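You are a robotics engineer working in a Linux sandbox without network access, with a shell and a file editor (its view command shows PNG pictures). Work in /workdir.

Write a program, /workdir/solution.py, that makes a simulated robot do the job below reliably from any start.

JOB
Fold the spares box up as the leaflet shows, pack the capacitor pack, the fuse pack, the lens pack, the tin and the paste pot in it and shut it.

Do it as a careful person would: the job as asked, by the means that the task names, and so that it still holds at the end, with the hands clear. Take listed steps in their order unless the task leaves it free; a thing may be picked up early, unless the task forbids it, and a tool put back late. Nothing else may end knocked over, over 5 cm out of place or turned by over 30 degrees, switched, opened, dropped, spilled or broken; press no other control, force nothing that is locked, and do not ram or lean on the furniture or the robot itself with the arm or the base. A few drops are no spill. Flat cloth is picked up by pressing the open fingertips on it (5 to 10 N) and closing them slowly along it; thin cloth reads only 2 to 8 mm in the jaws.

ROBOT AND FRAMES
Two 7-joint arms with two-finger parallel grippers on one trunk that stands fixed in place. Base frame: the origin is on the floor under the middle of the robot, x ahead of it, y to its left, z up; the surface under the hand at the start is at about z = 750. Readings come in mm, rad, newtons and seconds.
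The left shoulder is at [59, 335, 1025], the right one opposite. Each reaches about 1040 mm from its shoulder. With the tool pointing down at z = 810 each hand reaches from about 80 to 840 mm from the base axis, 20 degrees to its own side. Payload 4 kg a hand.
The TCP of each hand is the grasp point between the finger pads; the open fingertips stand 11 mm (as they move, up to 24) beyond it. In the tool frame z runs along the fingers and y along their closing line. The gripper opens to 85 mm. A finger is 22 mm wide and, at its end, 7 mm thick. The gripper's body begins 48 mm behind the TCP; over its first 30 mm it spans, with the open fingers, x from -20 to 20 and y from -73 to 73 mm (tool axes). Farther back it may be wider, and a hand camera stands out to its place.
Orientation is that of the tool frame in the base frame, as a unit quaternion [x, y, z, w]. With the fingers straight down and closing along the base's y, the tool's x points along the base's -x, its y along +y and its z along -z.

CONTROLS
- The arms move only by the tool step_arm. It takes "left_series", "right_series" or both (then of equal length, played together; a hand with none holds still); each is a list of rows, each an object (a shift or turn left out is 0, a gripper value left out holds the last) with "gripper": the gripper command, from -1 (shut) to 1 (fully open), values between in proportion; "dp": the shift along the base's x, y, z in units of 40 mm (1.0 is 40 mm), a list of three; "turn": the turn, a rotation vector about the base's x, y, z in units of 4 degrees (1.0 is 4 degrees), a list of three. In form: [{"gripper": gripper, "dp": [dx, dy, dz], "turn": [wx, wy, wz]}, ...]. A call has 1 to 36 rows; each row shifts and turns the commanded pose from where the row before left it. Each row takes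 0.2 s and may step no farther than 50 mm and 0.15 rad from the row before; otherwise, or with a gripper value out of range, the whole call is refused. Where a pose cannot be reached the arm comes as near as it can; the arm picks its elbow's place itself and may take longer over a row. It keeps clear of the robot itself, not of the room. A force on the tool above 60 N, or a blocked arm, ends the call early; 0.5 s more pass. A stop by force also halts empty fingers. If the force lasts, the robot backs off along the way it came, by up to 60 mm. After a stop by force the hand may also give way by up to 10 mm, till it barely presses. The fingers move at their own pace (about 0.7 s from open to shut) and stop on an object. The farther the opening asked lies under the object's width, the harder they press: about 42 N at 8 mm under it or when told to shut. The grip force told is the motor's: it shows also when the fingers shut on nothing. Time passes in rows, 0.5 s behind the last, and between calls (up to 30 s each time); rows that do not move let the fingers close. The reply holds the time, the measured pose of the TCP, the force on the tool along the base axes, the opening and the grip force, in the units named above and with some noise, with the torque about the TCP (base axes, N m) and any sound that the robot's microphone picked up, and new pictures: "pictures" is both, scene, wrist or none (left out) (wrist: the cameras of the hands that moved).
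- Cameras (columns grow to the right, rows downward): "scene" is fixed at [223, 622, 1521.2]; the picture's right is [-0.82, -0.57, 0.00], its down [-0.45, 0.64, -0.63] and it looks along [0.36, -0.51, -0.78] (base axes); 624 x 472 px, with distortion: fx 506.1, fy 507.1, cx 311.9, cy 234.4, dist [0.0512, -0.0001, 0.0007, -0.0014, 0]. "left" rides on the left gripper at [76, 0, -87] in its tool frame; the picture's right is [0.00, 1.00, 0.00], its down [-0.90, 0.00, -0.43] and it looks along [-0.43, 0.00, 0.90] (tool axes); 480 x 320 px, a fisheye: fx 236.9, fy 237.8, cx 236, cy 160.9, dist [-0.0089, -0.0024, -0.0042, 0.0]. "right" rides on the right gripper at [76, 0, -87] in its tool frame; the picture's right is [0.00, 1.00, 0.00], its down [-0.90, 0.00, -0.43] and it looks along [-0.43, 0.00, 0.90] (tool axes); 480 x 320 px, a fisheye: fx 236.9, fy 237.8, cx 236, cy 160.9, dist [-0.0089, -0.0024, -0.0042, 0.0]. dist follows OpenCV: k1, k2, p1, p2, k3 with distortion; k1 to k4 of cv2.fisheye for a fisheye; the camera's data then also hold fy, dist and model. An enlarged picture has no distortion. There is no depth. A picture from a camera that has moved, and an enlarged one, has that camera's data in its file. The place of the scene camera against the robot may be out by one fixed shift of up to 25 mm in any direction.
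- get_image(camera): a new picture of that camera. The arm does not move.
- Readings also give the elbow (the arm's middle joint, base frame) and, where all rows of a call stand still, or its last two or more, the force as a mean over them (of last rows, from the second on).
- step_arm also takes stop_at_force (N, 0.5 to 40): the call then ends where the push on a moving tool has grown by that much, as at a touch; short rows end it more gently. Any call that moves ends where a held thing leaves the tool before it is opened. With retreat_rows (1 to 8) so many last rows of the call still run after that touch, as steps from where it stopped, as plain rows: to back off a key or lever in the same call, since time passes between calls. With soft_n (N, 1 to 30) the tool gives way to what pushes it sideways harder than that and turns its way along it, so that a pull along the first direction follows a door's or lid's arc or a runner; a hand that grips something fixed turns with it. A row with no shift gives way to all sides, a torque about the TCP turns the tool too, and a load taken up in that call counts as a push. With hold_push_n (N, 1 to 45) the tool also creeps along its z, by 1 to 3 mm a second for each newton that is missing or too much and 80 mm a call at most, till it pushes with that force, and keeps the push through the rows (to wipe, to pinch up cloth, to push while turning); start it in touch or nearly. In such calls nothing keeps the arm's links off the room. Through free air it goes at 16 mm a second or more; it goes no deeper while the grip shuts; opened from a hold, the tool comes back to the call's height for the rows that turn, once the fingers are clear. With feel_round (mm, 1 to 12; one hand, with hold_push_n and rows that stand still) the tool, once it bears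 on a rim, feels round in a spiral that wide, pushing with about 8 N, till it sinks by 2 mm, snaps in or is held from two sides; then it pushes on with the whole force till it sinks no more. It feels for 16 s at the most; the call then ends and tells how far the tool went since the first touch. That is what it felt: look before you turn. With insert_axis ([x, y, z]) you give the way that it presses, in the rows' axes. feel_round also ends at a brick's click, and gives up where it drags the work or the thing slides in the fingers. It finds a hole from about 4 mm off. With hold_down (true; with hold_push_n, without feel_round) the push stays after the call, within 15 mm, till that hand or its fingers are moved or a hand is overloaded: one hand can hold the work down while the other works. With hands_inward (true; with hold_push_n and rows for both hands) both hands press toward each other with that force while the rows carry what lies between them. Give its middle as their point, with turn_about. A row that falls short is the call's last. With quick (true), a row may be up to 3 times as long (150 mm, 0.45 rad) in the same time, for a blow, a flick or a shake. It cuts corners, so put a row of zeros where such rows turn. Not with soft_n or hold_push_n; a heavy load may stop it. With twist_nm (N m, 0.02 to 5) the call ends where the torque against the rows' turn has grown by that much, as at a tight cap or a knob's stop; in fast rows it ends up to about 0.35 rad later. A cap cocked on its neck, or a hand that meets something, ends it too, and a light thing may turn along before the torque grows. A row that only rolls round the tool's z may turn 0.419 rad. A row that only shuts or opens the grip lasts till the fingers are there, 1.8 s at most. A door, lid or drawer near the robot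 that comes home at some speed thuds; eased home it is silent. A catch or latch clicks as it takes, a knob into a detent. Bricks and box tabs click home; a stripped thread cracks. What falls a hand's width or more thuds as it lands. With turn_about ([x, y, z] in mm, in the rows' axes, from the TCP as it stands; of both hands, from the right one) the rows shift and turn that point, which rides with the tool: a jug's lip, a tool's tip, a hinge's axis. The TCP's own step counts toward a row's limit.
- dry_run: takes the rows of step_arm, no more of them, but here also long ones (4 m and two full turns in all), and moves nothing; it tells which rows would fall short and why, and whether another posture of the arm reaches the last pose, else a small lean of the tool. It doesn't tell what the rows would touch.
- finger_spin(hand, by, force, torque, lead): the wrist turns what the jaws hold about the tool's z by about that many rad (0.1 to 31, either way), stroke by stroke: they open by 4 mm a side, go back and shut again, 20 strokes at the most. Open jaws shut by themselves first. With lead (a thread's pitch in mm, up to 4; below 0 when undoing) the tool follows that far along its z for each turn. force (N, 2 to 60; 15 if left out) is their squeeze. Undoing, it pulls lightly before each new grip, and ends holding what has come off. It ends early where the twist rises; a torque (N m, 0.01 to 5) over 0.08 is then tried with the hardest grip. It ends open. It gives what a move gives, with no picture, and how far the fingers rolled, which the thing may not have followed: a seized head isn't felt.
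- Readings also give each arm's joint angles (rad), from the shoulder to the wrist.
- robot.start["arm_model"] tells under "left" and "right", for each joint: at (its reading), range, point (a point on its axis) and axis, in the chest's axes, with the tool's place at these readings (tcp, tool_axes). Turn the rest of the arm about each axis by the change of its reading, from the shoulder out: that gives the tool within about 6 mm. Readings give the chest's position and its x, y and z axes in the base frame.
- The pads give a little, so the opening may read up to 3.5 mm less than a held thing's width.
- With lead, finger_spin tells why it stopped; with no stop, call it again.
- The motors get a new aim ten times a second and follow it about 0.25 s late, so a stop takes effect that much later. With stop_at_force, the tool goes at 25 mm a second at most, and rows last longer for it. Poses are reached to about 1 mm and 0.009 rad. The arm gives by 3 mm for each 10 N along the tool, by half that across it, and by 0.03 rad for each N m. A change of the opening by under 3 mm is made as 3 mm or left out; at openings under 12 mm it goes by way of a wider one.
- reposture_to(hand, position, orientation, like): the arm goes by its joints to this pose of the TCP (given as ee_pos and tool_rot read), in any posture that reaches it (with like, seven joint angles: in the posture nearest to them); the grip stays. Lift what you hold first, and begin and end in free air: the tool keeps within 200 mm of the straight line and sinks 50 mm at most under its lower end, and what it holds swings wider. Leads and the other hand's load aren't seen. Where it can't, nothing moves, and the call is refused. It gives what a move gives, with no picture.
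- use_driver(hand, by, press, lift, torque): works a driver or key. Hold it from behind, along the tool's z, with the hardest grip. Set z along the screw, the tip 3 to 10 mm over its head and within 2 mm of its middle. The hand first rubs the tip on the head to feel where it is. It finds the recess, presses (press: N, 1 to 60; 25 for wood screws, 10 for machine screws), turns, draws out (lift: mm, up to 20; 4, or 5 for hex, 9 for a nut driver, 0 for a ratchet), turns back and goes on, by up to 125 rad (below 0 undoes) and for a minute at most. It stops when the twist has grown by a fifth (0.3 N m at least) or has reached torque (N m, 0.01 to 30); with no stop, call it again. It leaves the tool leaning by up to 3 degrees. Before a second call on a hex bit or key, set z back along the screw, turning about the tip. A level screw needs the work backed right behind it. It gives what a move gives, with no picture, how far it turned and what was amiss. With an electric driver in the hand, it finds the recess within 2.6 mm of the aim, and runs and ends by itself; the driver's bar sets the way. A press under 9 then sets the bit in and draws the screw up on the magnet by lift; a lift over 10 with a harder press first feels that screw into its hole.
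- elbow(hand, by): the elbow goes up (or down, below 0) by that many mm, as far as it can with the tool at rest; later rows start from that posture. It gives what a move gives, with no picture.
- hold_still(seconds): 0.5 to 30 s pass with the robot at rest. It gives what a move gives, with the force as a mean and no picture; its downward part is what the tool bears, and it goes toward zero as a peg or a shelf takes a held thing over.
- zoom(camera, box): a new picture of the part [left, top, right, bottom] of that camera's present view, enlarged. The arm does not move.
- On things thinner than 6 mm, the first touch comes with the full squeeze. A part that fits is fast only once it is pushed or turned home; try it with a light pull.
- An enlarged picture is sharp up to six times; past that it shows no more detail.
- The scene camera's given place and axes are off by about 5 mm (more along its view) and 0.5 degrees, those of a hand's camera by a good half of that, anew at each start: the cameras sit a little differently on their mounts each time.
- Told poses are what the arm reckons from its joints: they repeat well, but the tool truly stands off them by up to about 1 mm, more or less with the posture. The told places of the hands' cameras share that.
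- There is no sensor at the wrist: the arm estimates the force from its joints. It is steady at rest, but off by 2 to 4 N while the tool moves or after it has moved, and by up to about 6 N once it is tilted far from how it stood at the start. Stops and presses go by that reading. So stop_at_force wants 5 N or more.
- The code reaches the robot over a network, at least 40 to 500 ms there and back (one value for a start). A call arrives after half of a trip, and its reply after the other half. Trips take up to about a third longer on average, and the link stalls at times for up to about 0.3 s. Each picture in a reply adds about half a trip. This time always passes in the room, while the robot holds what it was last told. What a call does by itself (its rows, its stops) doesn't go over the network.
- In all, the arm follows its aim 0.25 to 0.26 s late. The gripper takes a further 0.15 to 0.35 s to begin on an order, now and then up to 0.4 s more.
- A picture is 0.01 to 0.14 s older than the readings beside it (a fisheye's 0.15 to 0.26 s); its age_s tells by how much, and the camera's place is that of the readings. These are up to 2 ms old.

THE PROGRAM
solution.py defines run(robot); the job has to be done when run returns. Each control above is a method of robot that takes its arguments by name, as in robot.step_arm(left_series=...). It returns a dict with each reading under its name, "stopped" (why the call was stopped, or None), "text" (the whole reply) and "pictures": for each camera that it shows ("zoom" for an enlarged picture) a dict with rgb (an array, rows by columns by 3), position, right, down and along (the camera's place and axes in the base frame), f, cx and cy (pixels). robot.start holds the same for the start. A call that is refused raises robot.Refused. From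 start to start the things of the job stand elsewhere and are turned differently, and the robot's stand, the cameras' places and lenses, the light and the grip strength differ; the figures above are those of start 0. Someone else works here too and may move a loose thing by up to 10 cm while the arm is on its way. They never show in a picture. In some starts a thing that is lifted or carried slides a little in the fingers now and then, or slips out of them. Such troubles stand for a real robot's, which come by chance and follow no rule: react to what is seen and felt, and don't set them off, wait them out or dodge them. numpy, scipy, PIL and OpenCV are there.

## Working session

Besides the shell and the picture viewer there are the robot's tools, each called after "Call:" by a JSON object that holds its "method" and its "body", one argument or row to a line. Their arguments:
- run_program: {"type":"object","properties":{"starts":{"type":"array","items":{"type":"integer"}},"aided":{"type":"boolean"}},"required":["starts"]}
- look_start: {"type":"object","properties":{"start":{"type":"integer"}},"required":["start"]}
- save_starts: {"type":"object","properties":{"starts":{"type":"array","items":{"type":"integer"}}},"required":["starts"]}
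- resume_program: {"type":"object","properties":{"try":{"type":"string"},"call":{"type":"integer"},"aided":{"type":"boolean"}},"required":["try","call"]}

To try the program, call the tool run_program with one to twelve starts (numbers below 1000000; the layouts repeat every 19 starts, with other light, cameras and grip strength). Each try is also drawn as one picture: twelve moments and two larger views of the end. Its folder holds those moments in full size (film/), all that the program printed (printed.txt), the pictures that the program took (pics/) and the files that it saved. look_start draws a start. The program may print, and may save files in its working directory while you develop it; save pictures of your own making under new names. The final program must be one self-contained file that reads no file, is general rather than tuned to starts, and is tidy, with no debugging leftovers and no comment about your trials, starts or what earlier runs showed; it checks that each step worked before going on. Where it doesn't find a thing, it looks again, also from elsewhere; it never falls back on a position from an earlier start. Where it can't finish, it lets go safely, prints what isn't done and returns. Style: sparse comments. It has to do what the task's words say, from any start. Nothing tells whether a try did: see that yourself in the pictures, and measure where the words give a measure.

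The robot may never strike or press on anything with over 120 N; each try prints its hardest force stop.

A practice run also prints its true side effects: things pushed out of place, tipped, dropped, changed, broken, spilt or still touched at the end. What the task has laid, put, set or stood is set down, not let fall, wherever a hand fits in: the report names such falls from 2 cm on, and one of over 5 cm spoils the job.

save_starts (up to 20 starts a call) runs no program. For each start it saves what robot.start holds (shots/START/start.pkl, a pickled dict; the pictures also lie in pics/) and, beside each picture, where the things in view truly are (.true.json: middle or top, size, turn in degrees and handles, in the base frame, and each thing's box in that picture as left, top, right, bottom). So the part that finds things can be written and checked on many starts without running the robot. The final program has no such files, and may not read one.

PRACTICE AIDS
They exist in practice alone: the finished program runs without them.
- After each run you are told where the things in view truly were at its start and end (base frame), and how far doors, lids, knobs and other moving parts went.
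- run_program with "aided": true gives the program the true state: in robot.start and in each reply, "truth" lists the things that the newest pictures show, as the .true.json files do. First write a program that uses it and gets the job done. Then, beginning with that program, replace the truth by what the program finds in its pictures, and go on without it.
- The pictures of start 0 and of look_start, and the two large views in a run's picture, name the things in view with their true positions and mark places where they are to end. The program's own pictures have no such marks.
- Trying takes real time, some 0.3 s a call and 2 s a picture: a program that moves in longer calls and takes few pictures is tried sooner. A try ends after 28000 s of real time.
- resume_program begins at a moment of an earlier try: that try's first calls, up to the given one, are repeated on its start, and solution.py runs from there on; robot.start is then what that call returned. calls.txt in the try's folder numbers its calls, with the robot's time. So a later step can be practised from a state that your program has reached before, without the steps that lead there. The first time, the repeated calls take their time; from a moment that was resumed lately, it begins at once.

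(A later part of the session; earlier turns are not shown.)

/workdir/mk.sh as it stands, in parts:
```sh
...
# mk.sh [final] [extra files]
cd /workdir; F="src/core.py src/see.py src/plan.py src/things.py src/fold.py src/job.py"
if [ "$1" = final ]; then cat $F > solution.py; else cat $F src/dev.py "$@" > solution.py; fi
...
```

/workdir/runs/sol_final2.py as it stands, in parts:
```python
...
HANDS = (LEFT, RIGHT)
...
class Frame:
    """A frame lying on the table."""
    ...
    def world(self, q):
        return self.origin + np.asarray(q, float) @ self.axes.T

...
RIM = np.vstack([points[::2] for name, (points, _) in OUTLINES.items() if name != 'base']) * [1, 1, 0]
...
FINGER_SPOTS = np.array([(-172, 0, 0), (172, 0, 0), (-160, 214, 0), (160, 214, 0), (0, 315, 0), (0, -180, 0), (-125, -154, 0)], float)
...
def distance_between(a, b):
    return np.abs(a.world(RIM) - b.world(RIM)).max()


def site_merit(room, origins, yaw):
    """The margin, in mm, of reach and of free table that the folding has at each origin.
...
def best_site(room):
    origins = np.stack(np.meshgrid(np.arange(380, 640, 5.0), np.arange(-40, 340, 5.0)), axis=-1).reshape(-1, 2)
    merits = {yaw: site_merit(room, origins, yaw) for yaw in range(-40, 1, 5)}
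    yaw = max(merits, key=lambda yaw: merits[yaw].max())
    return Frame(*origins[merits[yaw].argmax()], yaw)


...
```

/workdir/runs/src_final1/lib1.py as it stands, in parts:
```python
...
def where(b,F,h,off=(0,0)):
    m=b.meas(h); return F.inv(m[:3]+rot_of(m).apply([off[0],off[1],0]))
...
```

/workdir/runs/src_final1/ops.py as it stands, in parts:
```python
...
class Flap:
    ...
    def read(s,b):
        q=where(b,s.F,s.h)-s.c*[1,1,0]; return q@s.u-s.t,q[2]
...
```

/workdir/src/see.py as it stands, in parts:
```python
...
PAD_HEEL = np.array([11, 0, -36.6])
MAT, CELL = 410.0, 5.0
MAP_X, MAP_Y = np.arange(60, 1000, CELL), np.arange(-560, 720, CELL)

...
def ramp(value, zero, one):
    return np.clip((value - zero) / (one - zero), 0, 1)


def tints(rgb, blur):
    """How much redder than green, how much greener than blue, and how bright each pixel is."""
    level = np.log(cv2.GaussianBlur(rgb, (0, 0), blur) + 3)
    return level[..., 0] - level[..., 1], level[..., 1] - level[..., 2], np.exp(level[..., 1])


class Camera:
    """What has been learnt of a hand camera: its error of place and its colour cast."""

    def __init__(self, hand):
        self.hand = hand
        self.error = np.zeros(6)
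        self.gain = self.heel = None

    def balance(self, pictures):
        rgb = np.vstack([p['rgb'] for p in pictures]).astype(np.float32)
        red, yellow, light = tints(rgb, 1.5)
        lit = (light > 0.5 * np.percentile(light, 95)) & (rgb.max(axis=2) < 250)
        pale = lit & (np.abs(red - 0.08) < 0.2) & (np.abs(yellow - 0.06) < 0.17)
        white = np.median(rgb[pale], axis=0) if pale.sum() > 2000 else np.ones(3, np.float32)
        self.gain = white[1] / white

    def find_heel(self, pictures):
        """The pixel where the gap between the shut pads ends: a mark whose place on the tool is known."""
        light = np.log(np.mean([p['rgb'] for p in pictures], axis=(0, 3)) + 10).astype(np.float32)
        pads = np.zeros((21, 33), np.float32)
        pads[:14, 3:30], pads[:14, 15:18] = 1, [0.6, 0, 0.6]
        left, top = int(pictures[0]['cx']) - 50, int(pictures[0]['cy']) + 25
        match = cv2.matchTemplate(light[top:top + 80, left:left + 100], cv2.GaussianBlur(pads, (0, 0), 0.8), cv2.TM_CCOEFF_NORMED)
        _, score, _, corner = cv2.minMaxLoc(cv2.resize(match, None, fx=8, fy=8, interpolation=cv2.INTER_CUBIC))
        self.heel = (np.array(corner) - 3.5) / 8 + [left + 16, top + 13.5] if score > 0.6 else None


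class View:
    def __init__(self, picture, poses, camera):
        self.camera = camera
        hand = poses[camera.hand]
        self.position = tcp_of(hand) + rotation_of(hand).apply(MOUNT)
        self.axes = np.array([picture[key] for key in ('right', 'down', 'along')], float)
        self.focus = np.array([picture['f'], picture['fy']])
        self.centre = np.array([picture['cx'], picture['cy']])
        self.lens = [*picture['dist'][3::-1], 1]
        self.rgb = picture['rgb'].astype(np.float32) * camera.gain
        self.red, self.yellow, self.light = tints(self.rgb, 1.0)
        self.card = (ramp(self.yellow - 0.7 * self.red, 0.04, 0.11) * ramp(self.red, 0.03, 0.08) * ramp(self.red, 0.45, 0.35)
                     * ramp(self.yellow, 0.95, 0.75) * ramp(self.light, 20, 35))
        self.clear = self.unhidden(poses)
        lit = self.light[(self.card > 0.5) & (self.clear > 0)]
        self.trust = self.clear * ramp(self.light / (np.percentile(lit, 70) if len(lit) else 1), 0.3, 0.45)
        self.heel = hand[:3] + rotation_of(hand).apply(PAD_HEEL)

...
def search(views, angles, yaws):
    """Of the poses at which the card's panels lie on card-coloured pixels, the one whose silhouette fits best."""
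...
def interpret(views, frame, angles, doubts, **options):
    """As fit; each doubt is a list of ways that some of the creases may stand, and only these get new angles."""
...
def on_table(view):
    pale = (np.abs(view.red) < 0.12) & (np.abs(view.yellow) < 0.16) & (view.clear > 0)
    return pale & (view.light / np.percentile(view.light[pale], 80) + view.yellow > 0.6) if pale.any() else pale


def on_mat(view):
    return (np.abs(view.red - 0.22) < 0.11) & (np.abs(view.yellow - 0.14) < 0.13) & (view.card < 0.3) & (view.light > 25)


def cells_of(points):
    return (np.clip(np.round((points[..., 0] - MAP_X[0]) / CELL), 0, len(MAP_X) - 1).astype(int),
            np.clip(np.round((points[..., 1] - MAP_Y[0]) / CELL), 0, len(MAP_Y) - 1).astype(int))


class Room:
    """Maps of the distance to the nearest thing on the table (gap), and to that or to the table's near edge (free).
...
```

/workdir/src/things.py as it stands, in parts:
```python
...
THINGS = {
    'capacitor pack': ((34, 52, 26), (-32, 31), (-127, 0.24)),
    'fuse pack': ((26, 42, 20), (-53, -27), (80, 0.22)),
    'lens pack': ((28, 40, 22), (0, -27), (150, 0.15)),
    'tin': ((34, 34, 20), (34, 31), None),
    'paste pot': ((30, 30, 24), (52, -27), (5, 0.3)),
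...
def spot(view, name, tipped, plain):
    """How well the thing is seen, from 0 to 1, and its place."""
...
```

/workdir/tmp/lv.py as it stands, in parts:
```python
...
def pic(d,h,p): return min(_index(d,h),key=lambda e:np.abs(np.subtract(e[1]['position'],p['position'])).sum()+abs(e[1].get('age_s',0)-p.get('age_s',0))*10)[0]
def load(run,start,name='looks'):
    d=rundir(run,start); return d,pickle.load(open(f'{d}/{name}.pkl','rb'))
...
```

View /workdir/tmp/a.png

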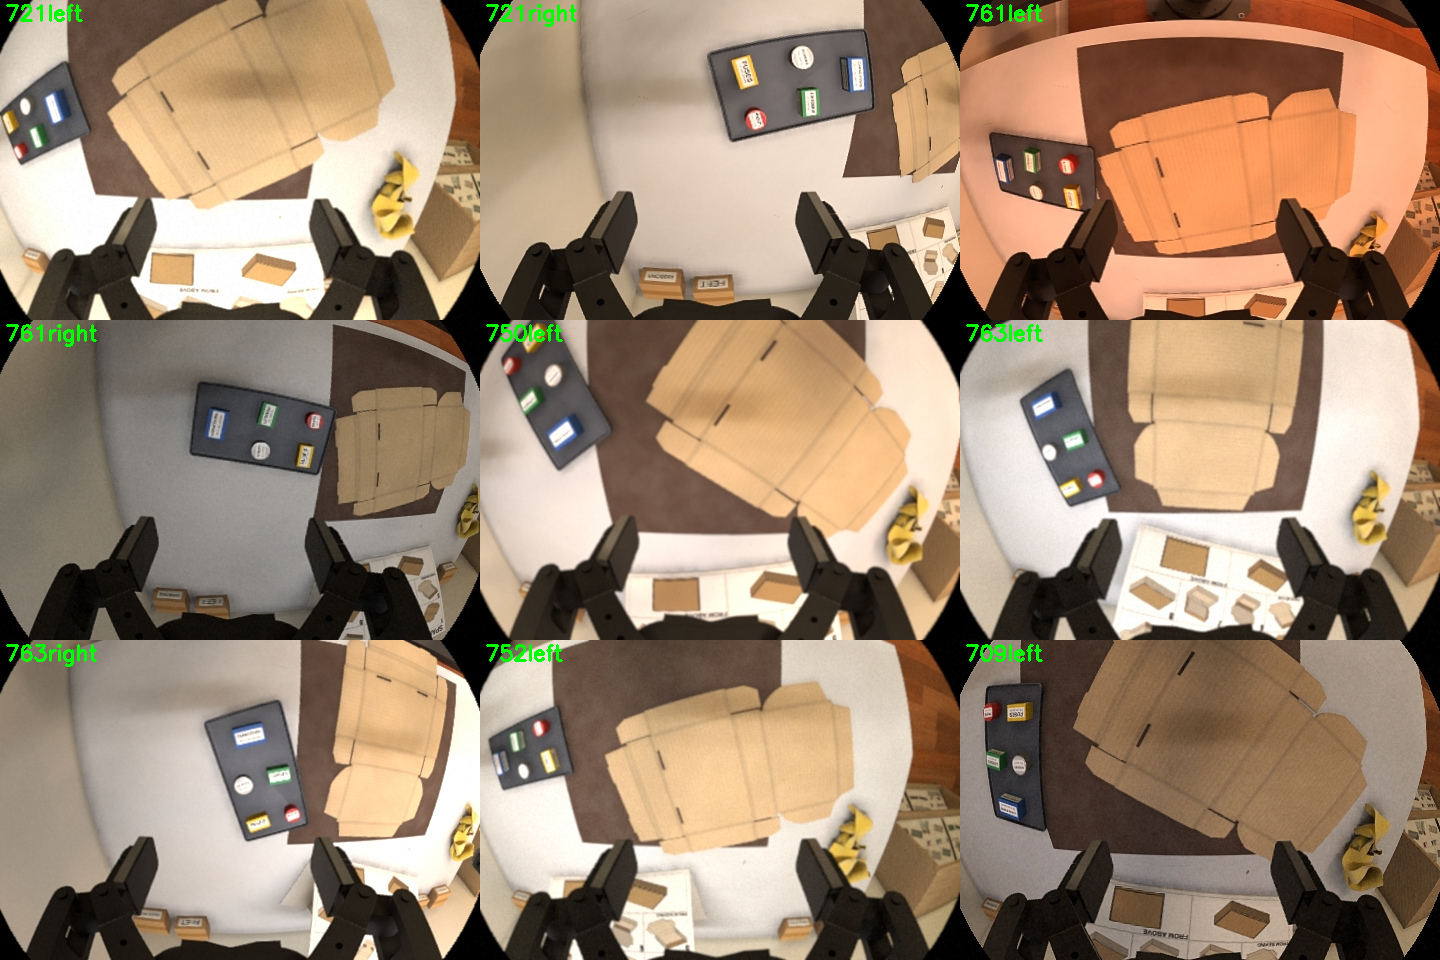

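```bash
cd /workdir && cat > tmp/sites.py <<'E'
exec(open('/workdir/tmp/lv.py').read().split("if __name__")[0])
import re
rows=[]
for d in sorted(glob.glob('runs/0[5-7]*_start*')):
    if not os.path.exists(d+'/room.pkl'): continue
    st=int(d.split('start')[1]); R=Room.__new__(Room); vars(R).update(pickle.load(open(d+'/room.pkl','rb')))
    S=best_site(R); m=site_merit(R,S.origin[None,:2],S.yaw)[0]
    rows.append((st%19,d[5:],'far %d'%R.far,S.origin[:2],S.yaw,round(m),R.free[cells_of(S.world(FINGER_SPOTS))].round().astype(int),'rim %d'%R.gap[cells_of(S.world(RIM))].min()))
seen=set()
for r in sorted(rows,key=lambda r:r[:2]):
    if (r[0],r[1].split('_')[1]) in seen: continue
    seen.add((r[0],r[1].split('_')[1])); print(*r)
E
python3 tmp/sites.py
```

```text
0 051_start114 far 740 [475. 155.] -30.0 -5 [ 30  91 150  55 123  91 -10] rim 5
1 051_start115 far 690 [475.  90.] -20.0 32 [ 70  90 155  25  21 114  60] rim 46
1 062_start134 far 690 [475.  90.] -20.0 32 [ 70  90 155  25  21 114  62] rim 46
1 065_start153 far 690 [475.  90.] -20.0 32 [ 70  90 155  25  21 110  60] rim 45
2 055_start116 far 640 [470.  80.] -10.0 23 [126  35 155  10  26  62 135] rim 32
3 062_start136 far 645 [460. 115.] -15.0 21 [133  55 160  10  77  44 102] rim 14
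4 051_start118 far 740 [465. 135.] -20.0 8 [ 10  88  95  85 137 110   5] rim 5
4 065_start156 far 740 [480. 135.] -30.0 5 [ 35  65 155  50 135  95  -5] rim 5
5 062_start138 far 640 [435. 160.] -10.0 3 [ 70  70 120  45  97  39  90] rim 5
6 055_start120 far 690 [455. 150.] -40.0 20 [ 80 118 151  10  70  81  15] rim 14
7 051_start121 far 740 [475.  90.] -20.0 32 [ 20  82 105  75 173 120  15] rim 45
7 061_start102 far 740 [475.  90.] -20.0 32 [ 20  82 105  75 172 120  15] rim 45
7 061_start7 far 740 [475.  90.] -20.0 32 [ 20  80 105  75 172 120  10] rim 45
7 065_start159 far 740 [475.  90.] -20.0 32 [ 20  82 105  75 170 120  15] rim 45
8 062_start141 far 740 [480. 160.] -40.0 -5 [ 57  39 195  35  95  75 -10] rim 5
8 066_start160 far 740 [455. 155.] -15.0 -3 [ -5 123  65 110 142  21   5] rim 5
9 066_start161 far 640 [460. 110.] -15.0 23 [100  50 166   5  32  53 105] rim 30
10 051_start124 far 790 [500. 115.] -15.0 -8 [ 10 133  60 115 176  81 -10] rim -5
10 062_start143 far 790 [500. 115.] -15.0 -8 [  5 133  55 115 176  81 -10] rim -5
10 066_start162 far 790 [500. 120.] -15.0 -10 [  7 133  55 115 172  84 -10] rim -5
11 066_start163 far 690 [445. 170.] -40.0 9 [ 70  93 177  20  80  84   5] rim 10
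12 055_start126 far 690 [450. 145.] -40.0 23 [ 75  89 158  15  75  93  22] rim 17
12 062_start145 far 690 [450. 145.] -40.0 23 [ 75  90 158  15  75  91  22] rim 20
12 066_start164 far 690 [450. 145.] -40.0 22 [ 75  88 159  15  75  93  25] rim 15
13 055_start127 far 640 [435. 145.] -10.0 9 [ 70  70 120  45 108  22  90] rim 7
13 066_start165 far 645 [435. 145.] -10.0 9 [ 70  75 120  50 109  21  90] rim 7
14 050_start109 far 740 [475.  90.] -20.0 32 [ 20 140 105  75  67 117  14] rim 58
14 061_start14 far 740 [475.  90.] -20.0 32 [ 20 140 105  75  68 115  16] rim 61
14 062_start147 far 740 [475.  90.] -20.0 32 [ 20 140 110  75  67 115  15] rim 57
14 066_start166 far 740 [475.  90.] -20.0 32 [ 20 140 105  75  67 117  15] rim 58
15 051_start110 far 640 [445. 140.] -15.0 15 [ 85  65 150  20 105  76  90] rim 10
15 055_start129 far 640 [445. 140.] -15.0 15 [ 85  65 150  20 102  76  90] rim 10
15 062_start148 far 640 [445. 140.] -15.0 15 [ 85  65 150  20 109  75  90] rim 10
16 051_start111 far 740 [475.  90.] -20.0 32 [ 15 140 105  75  88 120  11] rim 52
17 051_start112 far 740 [475.  90.] -20.0 32 [ 20 140 107  75  68 120  14] rim 58
17 057_start511 far 740 [475.  90.] -20.0 32 [ 20 140 105  75  67 120  14] rim 58
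17 062_start150 far 740 [475.  90.] -20.0 32 [ 20 140 110  75  68 121  15] rim 61
18 051_start113 far 690 [475.  90.] -20.0 32 [ 70  90 155  25  66  68  62] rim 26
18 055_start303 far 690 [475.  90.] -20.0 32 [ 70  90 155  25  63  67  61] rim 26
18 062_start151 far 690 [475.  90.] -20.0 32 [ 70  90 158  25  63  67  60] rim 26
```

```bash
cd /workdir && cat > tmp/wb.py <<'E'
exec(open('/workdir/tmp/lv.py').read().split("if __name__")[0])
np.set_printoptions(precision=3)
def old(rgb):
    red, yellow, light = tints(rgb, 1.5)
    lit = (light > 0.5 * np.percentile(light, 95)) & (rgb.max(axis=2) < 250)
    pale = lit & (np.abs(red - 0.08) < 0.2) & (np.abs(yellow - 0.06) < 0.17)
    return np.median(rgb[pale], axis=0) if pale.sum() > 2000 else np.ones(3, np.float32)
def new(rgb,k=0.62):
    rgb=cv2.GaussianBlur(rgb,(0,0),1.5); whole=rgb.max(axis=2)<245
    bright=rgb[whole&(rgb[...,2]>k*np.percentile(rgb[...,2][whole],95))]
    return np.median(bright,axis=0),np.percentile(rgb[...,1],85)
out=[]; seen=set()
for d in sorted(glob.glob('runs/0[4-7]*_start*')):
    st=int(d.split('start')[1])
    if st in seen: continue
    for h in HANDS:
        fs=sorted(glob.glob(f'{d}/pics/*_{h}.png'))[1:4]
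        if len(fs)<3: continue
        seen.add(st)
        rgb=np.vstack([cv2.imread(f)[...,::-1] for f in fs]).astype(np.float32)
        o=old(rgb); n,l=new(rgb)
        out.append((st,h=='left',*np.log(n[[0,2]]/n[1]/(o[[0,2]]/o[1])),o[1],n[1],l))
out=np.array(out); print(len(out)); print(np.percentile(out[:,2:],[0,2,10,50,90,98,100],axis=0))
E
python3 tmp/wb.py
```

```text
178
[[ -0.032  -0.074  26.     27.247  26.043]
 [ -0.005  -0.049 129.62  128.946 131.422]
 [  0.006  -0.029 145.    144.888 147.994]
 [  0.023  -0.007 165.5   163.646 168.311]
 [  0.057   0.001 186.    184.253 194.662]
 [  0.069   0.01  200.46  192.35  206.898]
 [  0.081   0.027 205.    196.535 215.228]]
```

```bash
cd /workdir && python3 - <<'E'
s=open('tmp/wb.py').read()
a=s.index('def new'); b=s.index('out=[]')
s=s[:a]+'''def new(rgb):
    red, yellow, light = tints(rgb, 1.5)
    whole=cv2.dilate(rgb.max(axis=2),np.ones((5,5)))<250
    blue=light*np.exp(-yellow)
    table=whole&(blue>np.percentile(blue[whole],90))
    pale=whole&(light>0.5*np.percentile(light,95))&(np.abs(red-np.median(red[table]))<0.18)&(np.abs(yellow-np.median(yellow[table]))<0.16)
    return np.median(rgb[pale],axis=0),np.percentile(rgb[...,1],85)
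'''+s[b:]
s+='''
for st,h in ((761,'left'),(721,'left'),(750,'left'),(763,'left'),(763,'right'),(752,'left')):
    rgb=cv2.imread(f'shots/{st}/pics/000_{h}.png')[...,::-1].astype(np.float32); print(st,h,old(rgb),new(rgb))
i=np.argsort(-np.abs(out[:,2:4]).max(1))[:5]; print(out[i])
'''
open('tmp/wb.py','w').write(s)
E
python3 tmp/wb.py
```

```text
178
[[ -0.053  -0.022  26.     26.     27.   ]
 [ -0.039  -0.009 129.62  129.08  132.54 ]
 [ -0.006  -0.007 145.    146.    149.   ]
 [  0.      0.    165.5   166.    170.   ]
 [  0.006   0.007 186.    187.    196.3  ]
 [  0.007   0.033 200.46  199.92  209.   ]
 [  0.012   0.064 205.    202.    217.   ]]
761 left [1. 1. 1.] (array([229., 158., 122.], dtype=float32), np.float32(177.0))
721 left [220. 206. 185.] (array([218., 203., 183.], dtype=float32), np.float32(249.0))
750 left [219. 200. 185.] (array([217., 196., 182.], dtype=float32), np.float32(228.0))
763 left [218. 206. 196.] (array([213., 199., 186.], dtype=float32), np.float32(237.0))
763 right [177. 165. 154.] (array([175., 163., 153.], dtype=float32), np.float32(213.0))
752 left [223. 210. 194.] (array([222., 209., 192.], dtype=float32), np.float32(224.0))
[[517.      1.     -0.053   0.064 182.    191.    190.   ]
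 [103.      1.     -0.045   0.053 176.    185.    185.   ]
 [141.      0.     -0.042   0.044 138.    141.    148.   ]
 [162.      0.     -0.044   0.006 179.    186.    193.   ]
 [  5.      1.     -0.036   0.033 112.    120.    123.   ]]
```

```bash
cd /workdir && python3 - <<'E'
s=open('tmp/wb.py').read()
a=s.index('def new'); b=s.index('out=[]')
s=s[:a]+'''def new(rgb):
    red, yellow, light = tints(rgb, 1.5)
    lit=(light>0.5*np.percentile(light,95))&(cv2.dilate(rgb.max(axis=2),np.ones((3,3)))<250)
    pale=lit&(yellow<np.percentile(yellow[lit],20))
    for _ in range(3):
        pale=lit&(np.abs(red-np.median(red[pale]))<0.2)&(np.abs(yellow-np.median(yellow[pale]))<0.17)
    return np.median(rgb[pale],axis=0),np.percentile(rgb[...,1],85)
'''+s[b:]
open('tmp/wb.py','w').write(s)
E
python3 tmp/wb.py
```

```text
178
[[ -0.049  -0.023  26.     26.     27.   ]
 [ -0.035  -0.01  129.62  128.08  132.54 ]
 [ -0.006  -0.007 145.    145.    149.   ]
 [  0.      0.    165.5   166.    170.   ]
 [  0.006   0.006 186.    186.    196.3  ]
 [  0.01    0.027 200.46  198.92  209.   ]
 [  0.015   0.069 205.    201.    217.   ]]
761 left [1. 1. 1.] (array([229., 158., 122.], dtype=float32), np.float32(177.0))
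721 left [220. 206. 185.] (array([218., 203., 182.], dtype=float32), np.float32(249.0))
750 left [219. 200. 185.] (array([217., 196., 180.], dtype=float32), np.float32(228.0))
763 left [218. 206. 196.] (array([213., 199., 185.], dtype=float32), np.float32(237.0))
763 right [177. 165. 154.] (array([176., 164., 153.], dtype=float32), np.float32(213.0))
752 left [223. 210. 194.] (array([221., 208., 192.], dtype=float32), np.float32(224.0))
[[517.      1.     -0.048   0.069 182.    190.    190.   ]
 [103.      1.     -0.039   0.053 176.    184.    185.   ]
 [162.      0.     -0.049   0.006 179.    186.    193.   ]
 [141.      0.     -0.035   0.037 138.    140.    148.   ]
 [  5.      1.     -0.036   0.025 112.    120.    123.   ]]
```

```bash
cd /workdir && cat > tmp/wb2.py <<'E'
exec(open('/workdir/tmp/wb.py').read().split("out=[]")[0])
rows=[]
for d,h in (('067_start517','left'),('049_start103','left'),('066_start162','right')):
    fs=sorted(glob.glob(f'runs/{d}/pics/*_{h}.png'))[1:4]
    rgb=np.vstack([cv2.imread(f)[...,::-1] for f in fs]).astype(np.float32); o=old(rgb); n=new(rgb)[0]; print(d,o,n)
    rows.append(np.hstack([cv2.imread(f) for f in fs]))
cv2.imwrite('tmp/a.png',np.vstack(rows))
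E
python3 tmp/wb2.py
```

```text
067_start517 [203. 182. 168.] [202. 190. 188.]
049_start103 [186. 176. 166.] [187. 184. 183.]
066_start162 [192. 179. 178.] [190. 186. 186.]
```

View /workdir/tmp/a.png

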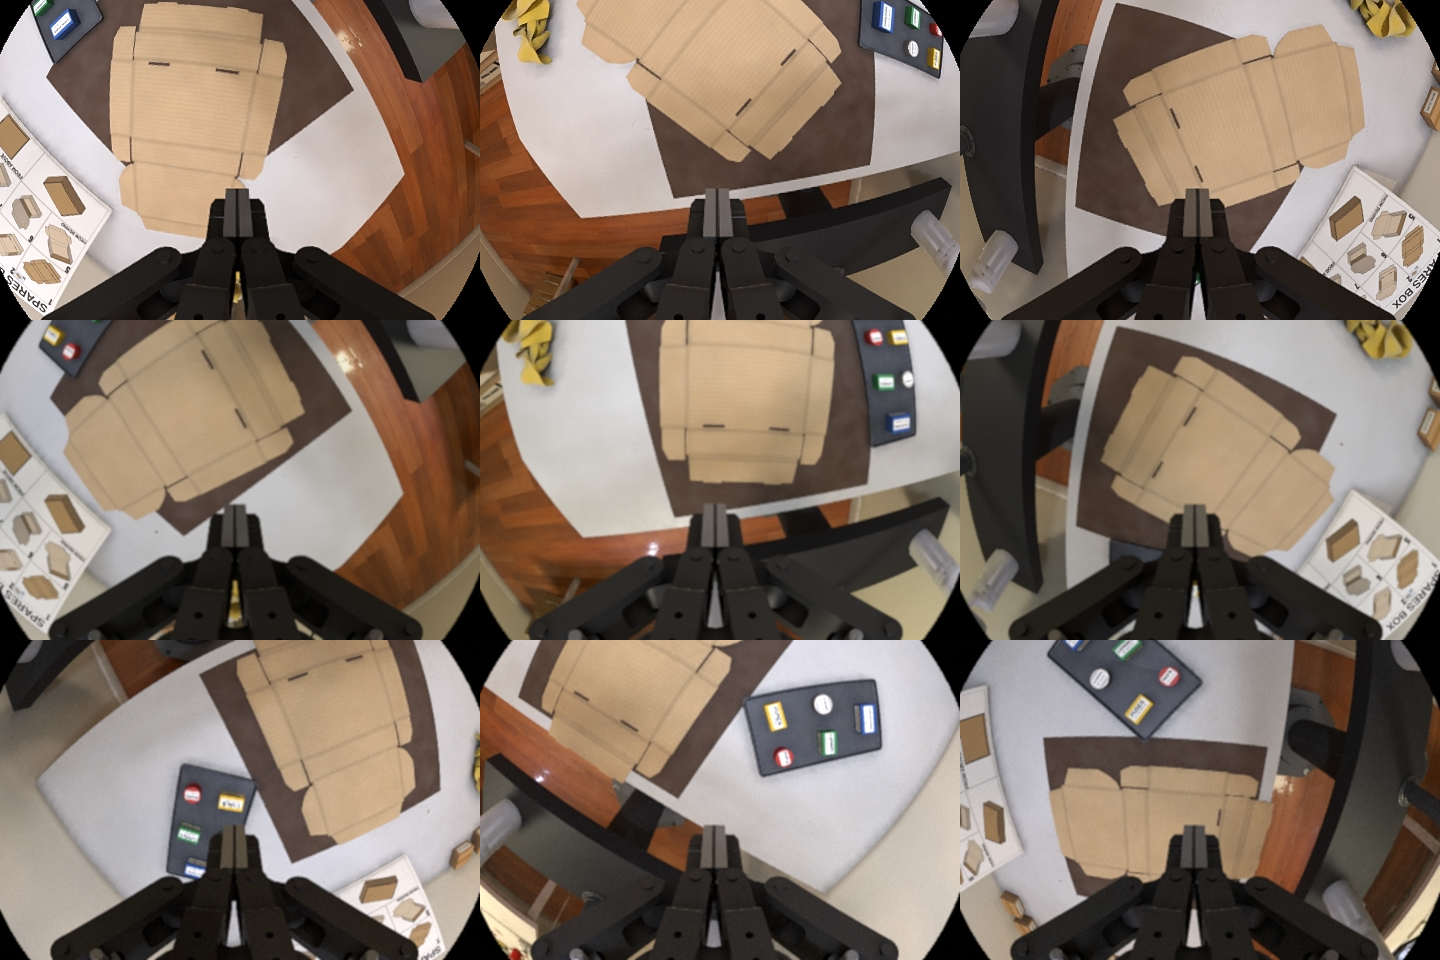

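```bash
cd /workdir && python3 - <<'E'
s=open('src/see.py').read()
a=s.index('class Camera:'); b=s.index('    def find_heel')
s=s[:a]+'''class Camera:
    """What has been learnt of a hand camera: its error of place, its exposure and its colour cast."""

    def __init__(self, hand):
        self.hand = hand
        self.error = np.zeros(6)
        self.gain = self.heel = None

    def balance(self, pictures):
        """Makes the table, the least yellow of the bright surfaces, a set grey."""
        rgb = np.vstack([p['rgb'] for p in pictures]).astype(np.float32)
        red, yellow, light = tints(rgb * WHITE / np.percentile(rgb, 90), 1.5)
        lit = (light > 0.5 * np.percentile(light, 95)) & (cv2.dilate(rgb.max(axis=2), np.ones((3, 3))) < BURNT)
        pale = lit & (yellow <= np.percentile(yellow[lit], 20))
        for _ in range(3):
            pale = lit & (np.abs(red - np.median(red[pale])) < 0.2) & (np.abs(yellow - np.median(yellow[pale])) < 0.17)
        self.gain = WHITE / rgb[pale].mean(axis=0)

    def develop(self, picture):
        """The balanced picture, with a guess at the channels that are burnt out, and smoothed if it is dark and so grainy."""
        rgb = picture['rgb'].astype(np.float32) * self.gain
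        red, green, blue = np.moveaxis(rgb + 1, 2, 0)
        guess = np.dstack([green * np.sqrt(green / blue), np.cbrt(red * red * blue), green])
        rgb = np.where(picture['rgb'] < BURNT, rgb, np.maximum(rgb, np.minimum(guess, 1.3 * rgb)))
        return cv2.GaussianBlur(rgb, (0, 0), 0.8) if self.gain.max() > 2.5 else rgb

'''+s[b:]
s=s.replace("light = np.log(np.mean([p['rgb'] for p in pictures], axis=(0, 3)) + 10).astype(np.float32)","light = np.log(np.mean([self.develop(p) for p in pictures], axis=(0, 3)) + 10)")
s=s.replace("self.rgb = picture['rgb'].astype(np.float32) * camera.gain","self.rgb = camera.develop(picture)")
s=s.replace("MAT, CELL = 410.0, 5.0\n","WHITE, BURNT = 165.0, 250\nMAT, CELL = 410.0, 5.0\n")
open('src/see.py','w').write(s)
E
cat > tmp/ev.py <<'E'
exec(open('/workdir/tmp/lv.py').read().split("if __name__")[0])
import multiprocessing as mp
cv2.setNumThreads(1)
def spoil(rgb,mode,rng):
    x=rgb.astype(np.float32)
    if mode=='dark': x=x*0.15+cv2.GaussianBlur(rng.normal(0,1,x.shape).astype(np.float32),(0,0),0.5)*1.7
    if mode=='orange': x=x*[1.45,1.05,0.86]
    if mode=='blue': x=x*[0.8,1.05,1.45]
    if mode=='green': x=x*[0.9,1.35,0.95]
    if mode=='bright': x=x*1.35
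    if mode=='glare': x=x*1.7
    return np.clip(np.round(x),0,255).astype(np.uint8)
def work(job):
    run,start,mode=job; rng=np.random.default_rng(0)
    d,D=load(run,start); I=load(run,start,'items')[1]
    P=lambda h,p:{**p,'rgb':spoil(cv2.imread(pic(d,h,p))[...,::-1],mode,rng)}
    C={h:Camera(h) for h in HANDS}; shots=[(h,P(h,p),poses) for h,c,p,poses in D[0]['shots'][:6]]
    for h in HANDS:
        ps=[p for hh,p,_ in shots if hh==h]; C[h].balance(ps)
        if mode=='old': C[h].gain=D[0]['cams'][h]['gain']
        C[h].find_heel(ps)
    heel=[np.nan if C[h].heel is None or D[0]['cams'][h]['heel'] is None else np.abs(C[h].heel-D[0]['cams'][h]['heel']).max() for h in HANDS]
    V=[View(p,poses,C[h]) for h,p,poses in shots]
    f,an,q0=interpret(V,search(V,{},range(-180,180,4)),{},[],cameras=list(C.values()))
    e0=distance_between(f,Frame(*D[0]['post'][0]))
    R=Room(V,f,an); S=best_site(R); R0=Room.__new__(Room); vars(R0).update(pickle.load(open(d+'/room.pkl','rb'))); S0=best_site(R0)
    loss=site_merit(R0,S0.origin[None,:2],S0.yaw)[0]-site_merit(R0,S.origin[None,:2],S.yaw)[0]
    qs,es,da=[],[],[]
    for L in D[1::3]:
        if len(L['shots'])>2: continue
        V=[View(P(h,p),poses,C[h]) for h,c,p,poses in L['shots']]
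        f,an,q=interpret(V,Frame(*L['prior'][0]),L['prior'][1],L['doubts'],drift=3 if L['holder'] else 8)
        qs.append(q); es.append(np.linalg.norm(f.origin[:2]-L['post'][0][:2])); da.append(max([abs(an.get(n,0)-a) for n,a in L['post'][1].items()]+[0]))
    it={n:[] for n in THINGS}; false=0
    for L in I[::2]:
        h,c,p,poses=L['shots'][0]; v=View(P(h,p),poses,C[h])
        for n in THINGS:
            q,pl=spot(v,n,False,False); t=L['truth'].get(n)
            if t is None: continue
            ok=np.linalg.norm(pl.origin[:2]-t['centre'][:2])<6
            it[n].append(ok and q>0.45); false+=(not ok and q>0.45)
    return '%s %d:%d heel %s q0 %.2f e0 %.1f far %d/%d loss %d | q min %.2f mean %.2f e max %.1f da>12 %d | %s false %d'%(mode,run,start,np.round(heel,1),q0,e0,R.far,R0.far,loss,min(qs),np.mean(qs),max(es),sum(a>12 for a in da),' '.join('%d/%d'%(sum(v),len(v)) for v in it.values()),false)
if __name__=='__main__':
    jobs=[(66,s,m) for s in map(int,sys.argv[1].split(',')) for m in sys.argv[2].split(',')]
    with mp.Pool(os.cpu_count()) as p:
        for r in p.imap(work,jobs): print(r,flush=True)
E
nproc; time OMP_NUM_THREADS=1 OPENBLAS_NUM_THREADS=1 python3 tmp/ev.py 160,162,165 old,same,dark,orange,blue,green,bright,glare
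```

```text
2
old 66:160 heel [0. 0.] q0 0.99 e0 0.0 far 740/740 loss 0 | q min 0.50 mean 0.86 e max 0.0 da>12 0 | 4/9 5/9 4/9 5/9 5/9 false 0
same 66:160 heel [0. 0.] q0 0.99 e0 0.0 far 740/740 loss 0 | q min 0.57 mean 0.88 e max 1.7 da>12 0 | 4/9 5/9 4/9 5/9 5/9 false 0
dark 66:160 heel [0.1 0. ] q0 0.95 e0 0.0 far 470/740 loss 113 | q min 0.68 mean 0.83 e max 5.7 da>12 0 | 4/9 5/9 4/9 5/9 5/9 false 0
orange 66:160 heel [0. 0.] q0 0.99 e0 0.0 far 740/740 loss 0 | q min 0.55 mean 0.84 e max 1.1 da>12 0 | 4/9 5/9 4/9 5/9 5/9 false 0
blue 66:160 heel [0. 0.] q0 0.99 e0 0.1 far 740/740 loss 1 | q min 0.59 mean 0.88 e max 2.0 da>12 0 | 4/9 5/9 4/9 5/9 5/9 false 0
green 66:160 heel [0. 0.] q0 0.99 e0 0.0 far 740/740 loss 1 | q min 0.61 mean 0.86 e max 1.9 da>12 0 | 4/9 5/9 4/9 5/9 5/9 false 0
bright 66:160 heel [0. 0.] q0 0.99 e0 0.1 far 740/740 loss 0 | q min 0.57 mean 0.83 e max 0.8 da>12 0 | 4/9 5/9 4/9 5/9 5/9 false 0
glare 66:160 heel [0. 0.] q0 0.57 e0 1.2 far 740/740 loss 103 | q min 0.25 mean 0.71 e max 10.1 da>12 0 | 2/9 5/9 4/9 4/9 5/9 false 0
old 66:162 heel [0. 0.] q0 0.94 e0 0.0 far 790/790 loss 0 | q min 0.70 mean 0.91 e max 0.0 da>12 0 | 5/10 6/10 3/10 7/10 5/10 false 1
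same 66:162 heel [0. 0.] q0 0.96 e0 0.2 far 790/790 loss 4 | q min 0.70 mean 0.91 e max 1.8 da>12 0 | 5/10 6/10 3/10 7/10 5/10 false 1
dark 66:162 heel [0.1 0.1] q0 0.94 e0 0.2 far 575/790 loss 58 | q min 0.70 mean 0.83 e max 1.6 da>12 0 | 5/10 6/10 3/10 7/10 4/10 false 2
orange 66:162 heel [0. 0.] q0 0.96 e0 0.2 far 790/790 loss 4 | q min 0.70 mean 0.90 e max 3.3 da>12 0 | 5/10 6/10 3/10 7/10 4/10 false 1
blue 66:162 heel [0. 0.] q0 0.66 e0 0.8 far 790/790 loss 16 | q min 0.52 mean 0.78 e max 1.8 da>12 0 | 5/10 6/10 3/10 7/10 4/10 false 2
green 66:162 heel [0. 0.] q0 0.97 e0 0.2 far 790/790 loss 4 | q min 0.70 mean 0.91 e max 1.7 da>12 0 | 5/10 6/10 3/10 7/10 5/10 false 1
bright 66:162 heel [0. 0.] q0 0.96 e0 0.1 far 790/790 loss 4 | q min 0.72 mean 0.91 e max 1.6 da>12 0 | 5/10 6/10 3/10 7/10 5/10 false 1
glare 66:162 heel [0. 0.] q0 0.53 e0 2.2 far 785/790 loss 54 | q min 0.15 mean 0.59 e max 6.0 da>12 1 | 3/10 6/10 3/10 7/10 4/10 false 2
old 66:165 heel [0. 0.] q0 0.98 e0 0.0 far 645/645 loss 0 | q min 0.59 mean 0.90 e max 0.0 da>12 0 | 4/9 6/9 4/9 5/9 7/9 false 0
same 66:165 heel [0. 0.] q0 0.98 e0 0.0 far 645/645 loss 0 | q min 0.48 mean 0.90 e max 2.5 da>12 0 | 4/9 6/9 4/9 5/9 7/9 false 0
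dark 66:165 heel [0.1 0. ] q0 0.93 e0 0.1 far 640/645 loss 0 | q min 0.73 mean 0.84 e max 4.0 da>12 1 | 4/9 6/9 4/9 5/9 7/9 false 0
orange 66:165 heel [0. 0.] q0 0.98 e0 0.0 far 640/645 loss 0 | q min 0.70 mean 0.89 e max 3.2 da>12 0 | 4/9 6/9 4/9 5/9 7/9 false 0
blue 66:165 heel [0. 0.] q0 0.98 e0 0.0 far 640/645 loss 0 | q min 0.57 mean 0.90 e max 1.8 da>12 0 | 4/9 6/9 4/9 5/9 7/9 false 0
green 66:165 heel [0. 0.] q0 0.98 e0 0.0 far 640/645 loss 0 | q min 0.59 mean 0.91 e max 0.8 da>12 0 | 4/9 6/9 4/9 5/9 7/9 false 0
bright 66:165 heel [0. 0.] q0 0.98 e0 0.0 far 640/645 loss 0 | q min 0.63 mean 0.90 e max 1.4 da>12 0 | 4/9 6/9 4/9 5/9 7/9 false 0
glare 66:165 heel [0. 0.] q0 0.59 e0 0.7 far 640/645 loss 19 | q min 0.12 mean 0.70 e max 13.2 da>12 1 | 4/9 6/9 4/9 5/9 6/9 false 0
real	2m15.067s
user	4m11.544s
sys	0m12.949s
```

```bash
cd /workdir && python3 - <<'E'
exec(open('/workdir/tmp/lv.py').read().split("if __name__")[0])
from types import SimpleNamespace as NS
def fake(rgb,C,blur=1.0):
    v=NS(); v.rgb=C.develop({'rgb':rgb}); v.red,v.yellow,v.light=tints(v.rgb,blur)
    v.card=(ramp(v.yellow - 0.7 * v.red, 0.04, 0.11) * ramp(v.red, 0.03, 0.08) * ramp(v.red, 0.45, 0.35)* ramp(v.yellow, 0.95, 0.75) * ramp(v.light, 20, 35)); v.clear=np.ones(v.red.shape)
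    return v
def show(v): return np.uint8(np.dstack([on_table(v)*255,v.card*255,on_mat(v)*255]))
rows=[]
ps=[{'rgb':cv2.imread(f'runs/067_start514/pics/{n}_left.png')[...,::-1]} for n in ('006','012','019')]
C=Camera('left'); C.balance(ps); print(C.gain)
rows.append(np.hstack([show(fake(ps[1]['rgb'],C)),show(fake(ps[1]['rgb'],C,1.8)),cv2.resize(cv2.imread('shots/735/pics/000_scene.png'),(480,320))]))
v=fake(ps[1]['rgb'],C); print('mat',np.percentile(v.red[60:150,425:445],[10,50,90]).round(2).tolist(),np.percentile(v.yellow[60:150,425:445],[10,50,90]).round(2).tolist(),np.percentile(v.light[60:150,425:445],[10,50,90]))
r=[]
for st,h in ((761,'left'),(721,'left'),(750,'left'),(763,'left'),(763,'right'),(752,'left')):
    p={'rgb':cv2.imread(f'shots/{st}/pics/000_{h}.png')[...,::-1]}; C=Camera(h); C.balance([p]); r.append(show(fake(p['rgb'],C)))
rows+=[np.hstack(r[:3]),np.hstack(r[3:])]
cv2.imwrite('tmp/a.png',np.vstack(rows))
E
```

```text
[5.8 6.2 6.8]
mat [-0.0, 0.22, 0.39] [-0.04, 0.25, 0.46] [ 22.   52.8 155.6]
```

View /workdir/tmp/a.png

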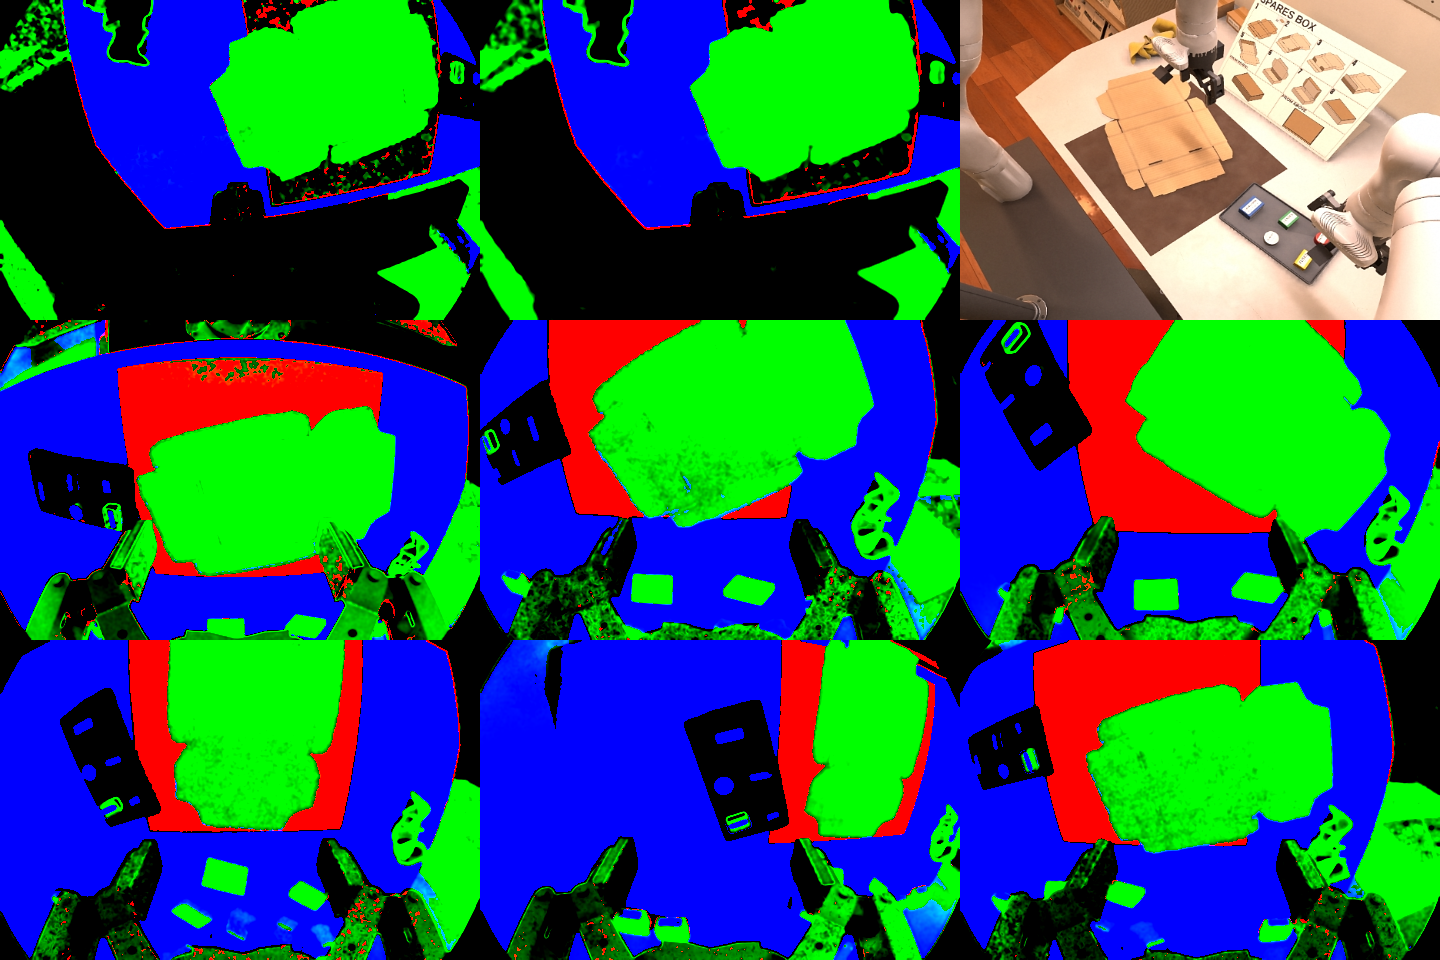

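```bash
cd /workdir && python3 - <<'E'
import cv2,numpy as np,glob,json
np.set_printoptions(precision=1,suppress=True,linewidth=200)
# same layout, same start pose: compare the dark camera with normal ones, pixel by pixel
a=cv2.GaussianBlur(cv2.imread('runs/067_start514/pics/000_left.png').astype(np.float32),(0,0),2)
print(json.load(open('runs/067_start514/pics/000_left.json'))['position'])
def patch(im,x,y): return im[y-4:y+5,x-4:x+5].reshape(-1,3).mean(0)[::-1]
pts=dict(table=(85,80),table2=(410,70),card=(250,170),card2=(330,140),mat=(180,70),mat2=(300,70),tray=(95,160),finger=(100,270),floor=(130,15))
print('514',*[f'{k}{patch(a,*p)}' for k,p in pts.items()])
for s in (1,305,324,704,723,742,780,799):
    f=f'shots/{s}/pics/000_left.png'; b=cv2.imread(f)
    if b is None: continue
    print(s,json.load(open(f[:-3]+'json'))['position'],*[f'{k}{patch(b.astype(float),*p).round().astype(int)}' for k,p in pts.items()])
E
```

```text
[299.8, -7.1, 1118.2]
514 table[28.1 26.6 25.1] table2[29.3 27.6 25.5] card[31.  23.5 14.8] card2[28.5 21.8 13. ] mat[6.  3.5 2.3] mat2[6.2 3.7 2.7] tray[5.1 5.1 5.4] finger[0.9 0.7 0.7] floor[5.7 1.7 0.8]
1 [299.7, -4.5, 1097.9] table[188 178 167] table2[187 172 156] card[197 160 117] card2[189 153 109] mat[77 57 46] mat2[76 57 45] tray[87 71 72] finger[16 13 11] floor[76 39 19]
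305 [380.0, 54.2, 1077.0] table[84 75 65] table2[159 156 143] card[162 141 101] card2[156 135  96] mat[135 113  79] mat2[128 105  71] tray[70 69 66] finger[11 10  7] floor[62 50 40]
324 [466.9, -23.2, 1168.3] table[53 52 52] table2[186 165 150] card[96 77 67] card2[83 62 51] mat[148 114  80] mat2[161 123  85] tray[183 171 163] finger[13 10  7] floor[164 150 138]
704 [467.0, -22.9, 1148.2] table[73 73 77] table2[214 204 202] card[106  83  72] card2[114  90  77] mat[182 149 115] mat2[188 154 118] tray[228 221 222] finger[22 20 17] floor[197 187 184]
723 [299.3, -18.4, 1082.9] table[175 165 152] table2[189 172 154] card[187 152 108] card2[184 148 103] mat[73 54 42] mat2[77 58 45] tray[94 75 73] finger[19 15 10] floor[70 35 16]
742 [299.8, -4.1, 1118.8] table[192 180 167] table2[196 180 166] card[208 168 121] card2[198 159 114] mat[81 61 49] mat2[80 59 47] tray[78 76 75] finger[22 19 17] floor[61 31 15]
780 [299.0, 29.2, 1105.9] table[150 150 146] table2[164 157 147] card[155 133  99] card2[148 125  91] mat[62 51 43] mat2[59 46 38] tray[133  84  80] finger[12 11  8] floor[52 29 15]
799 [465.5, 39.9, 1157.7] table[53 51 54] table2[178 163 148] card[70 54 46] card2[122 103  88] mat[155 122  87] mat2[142 111  78] tray[176 168 165] finger[20 16 11] floor[67 50 41]
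```

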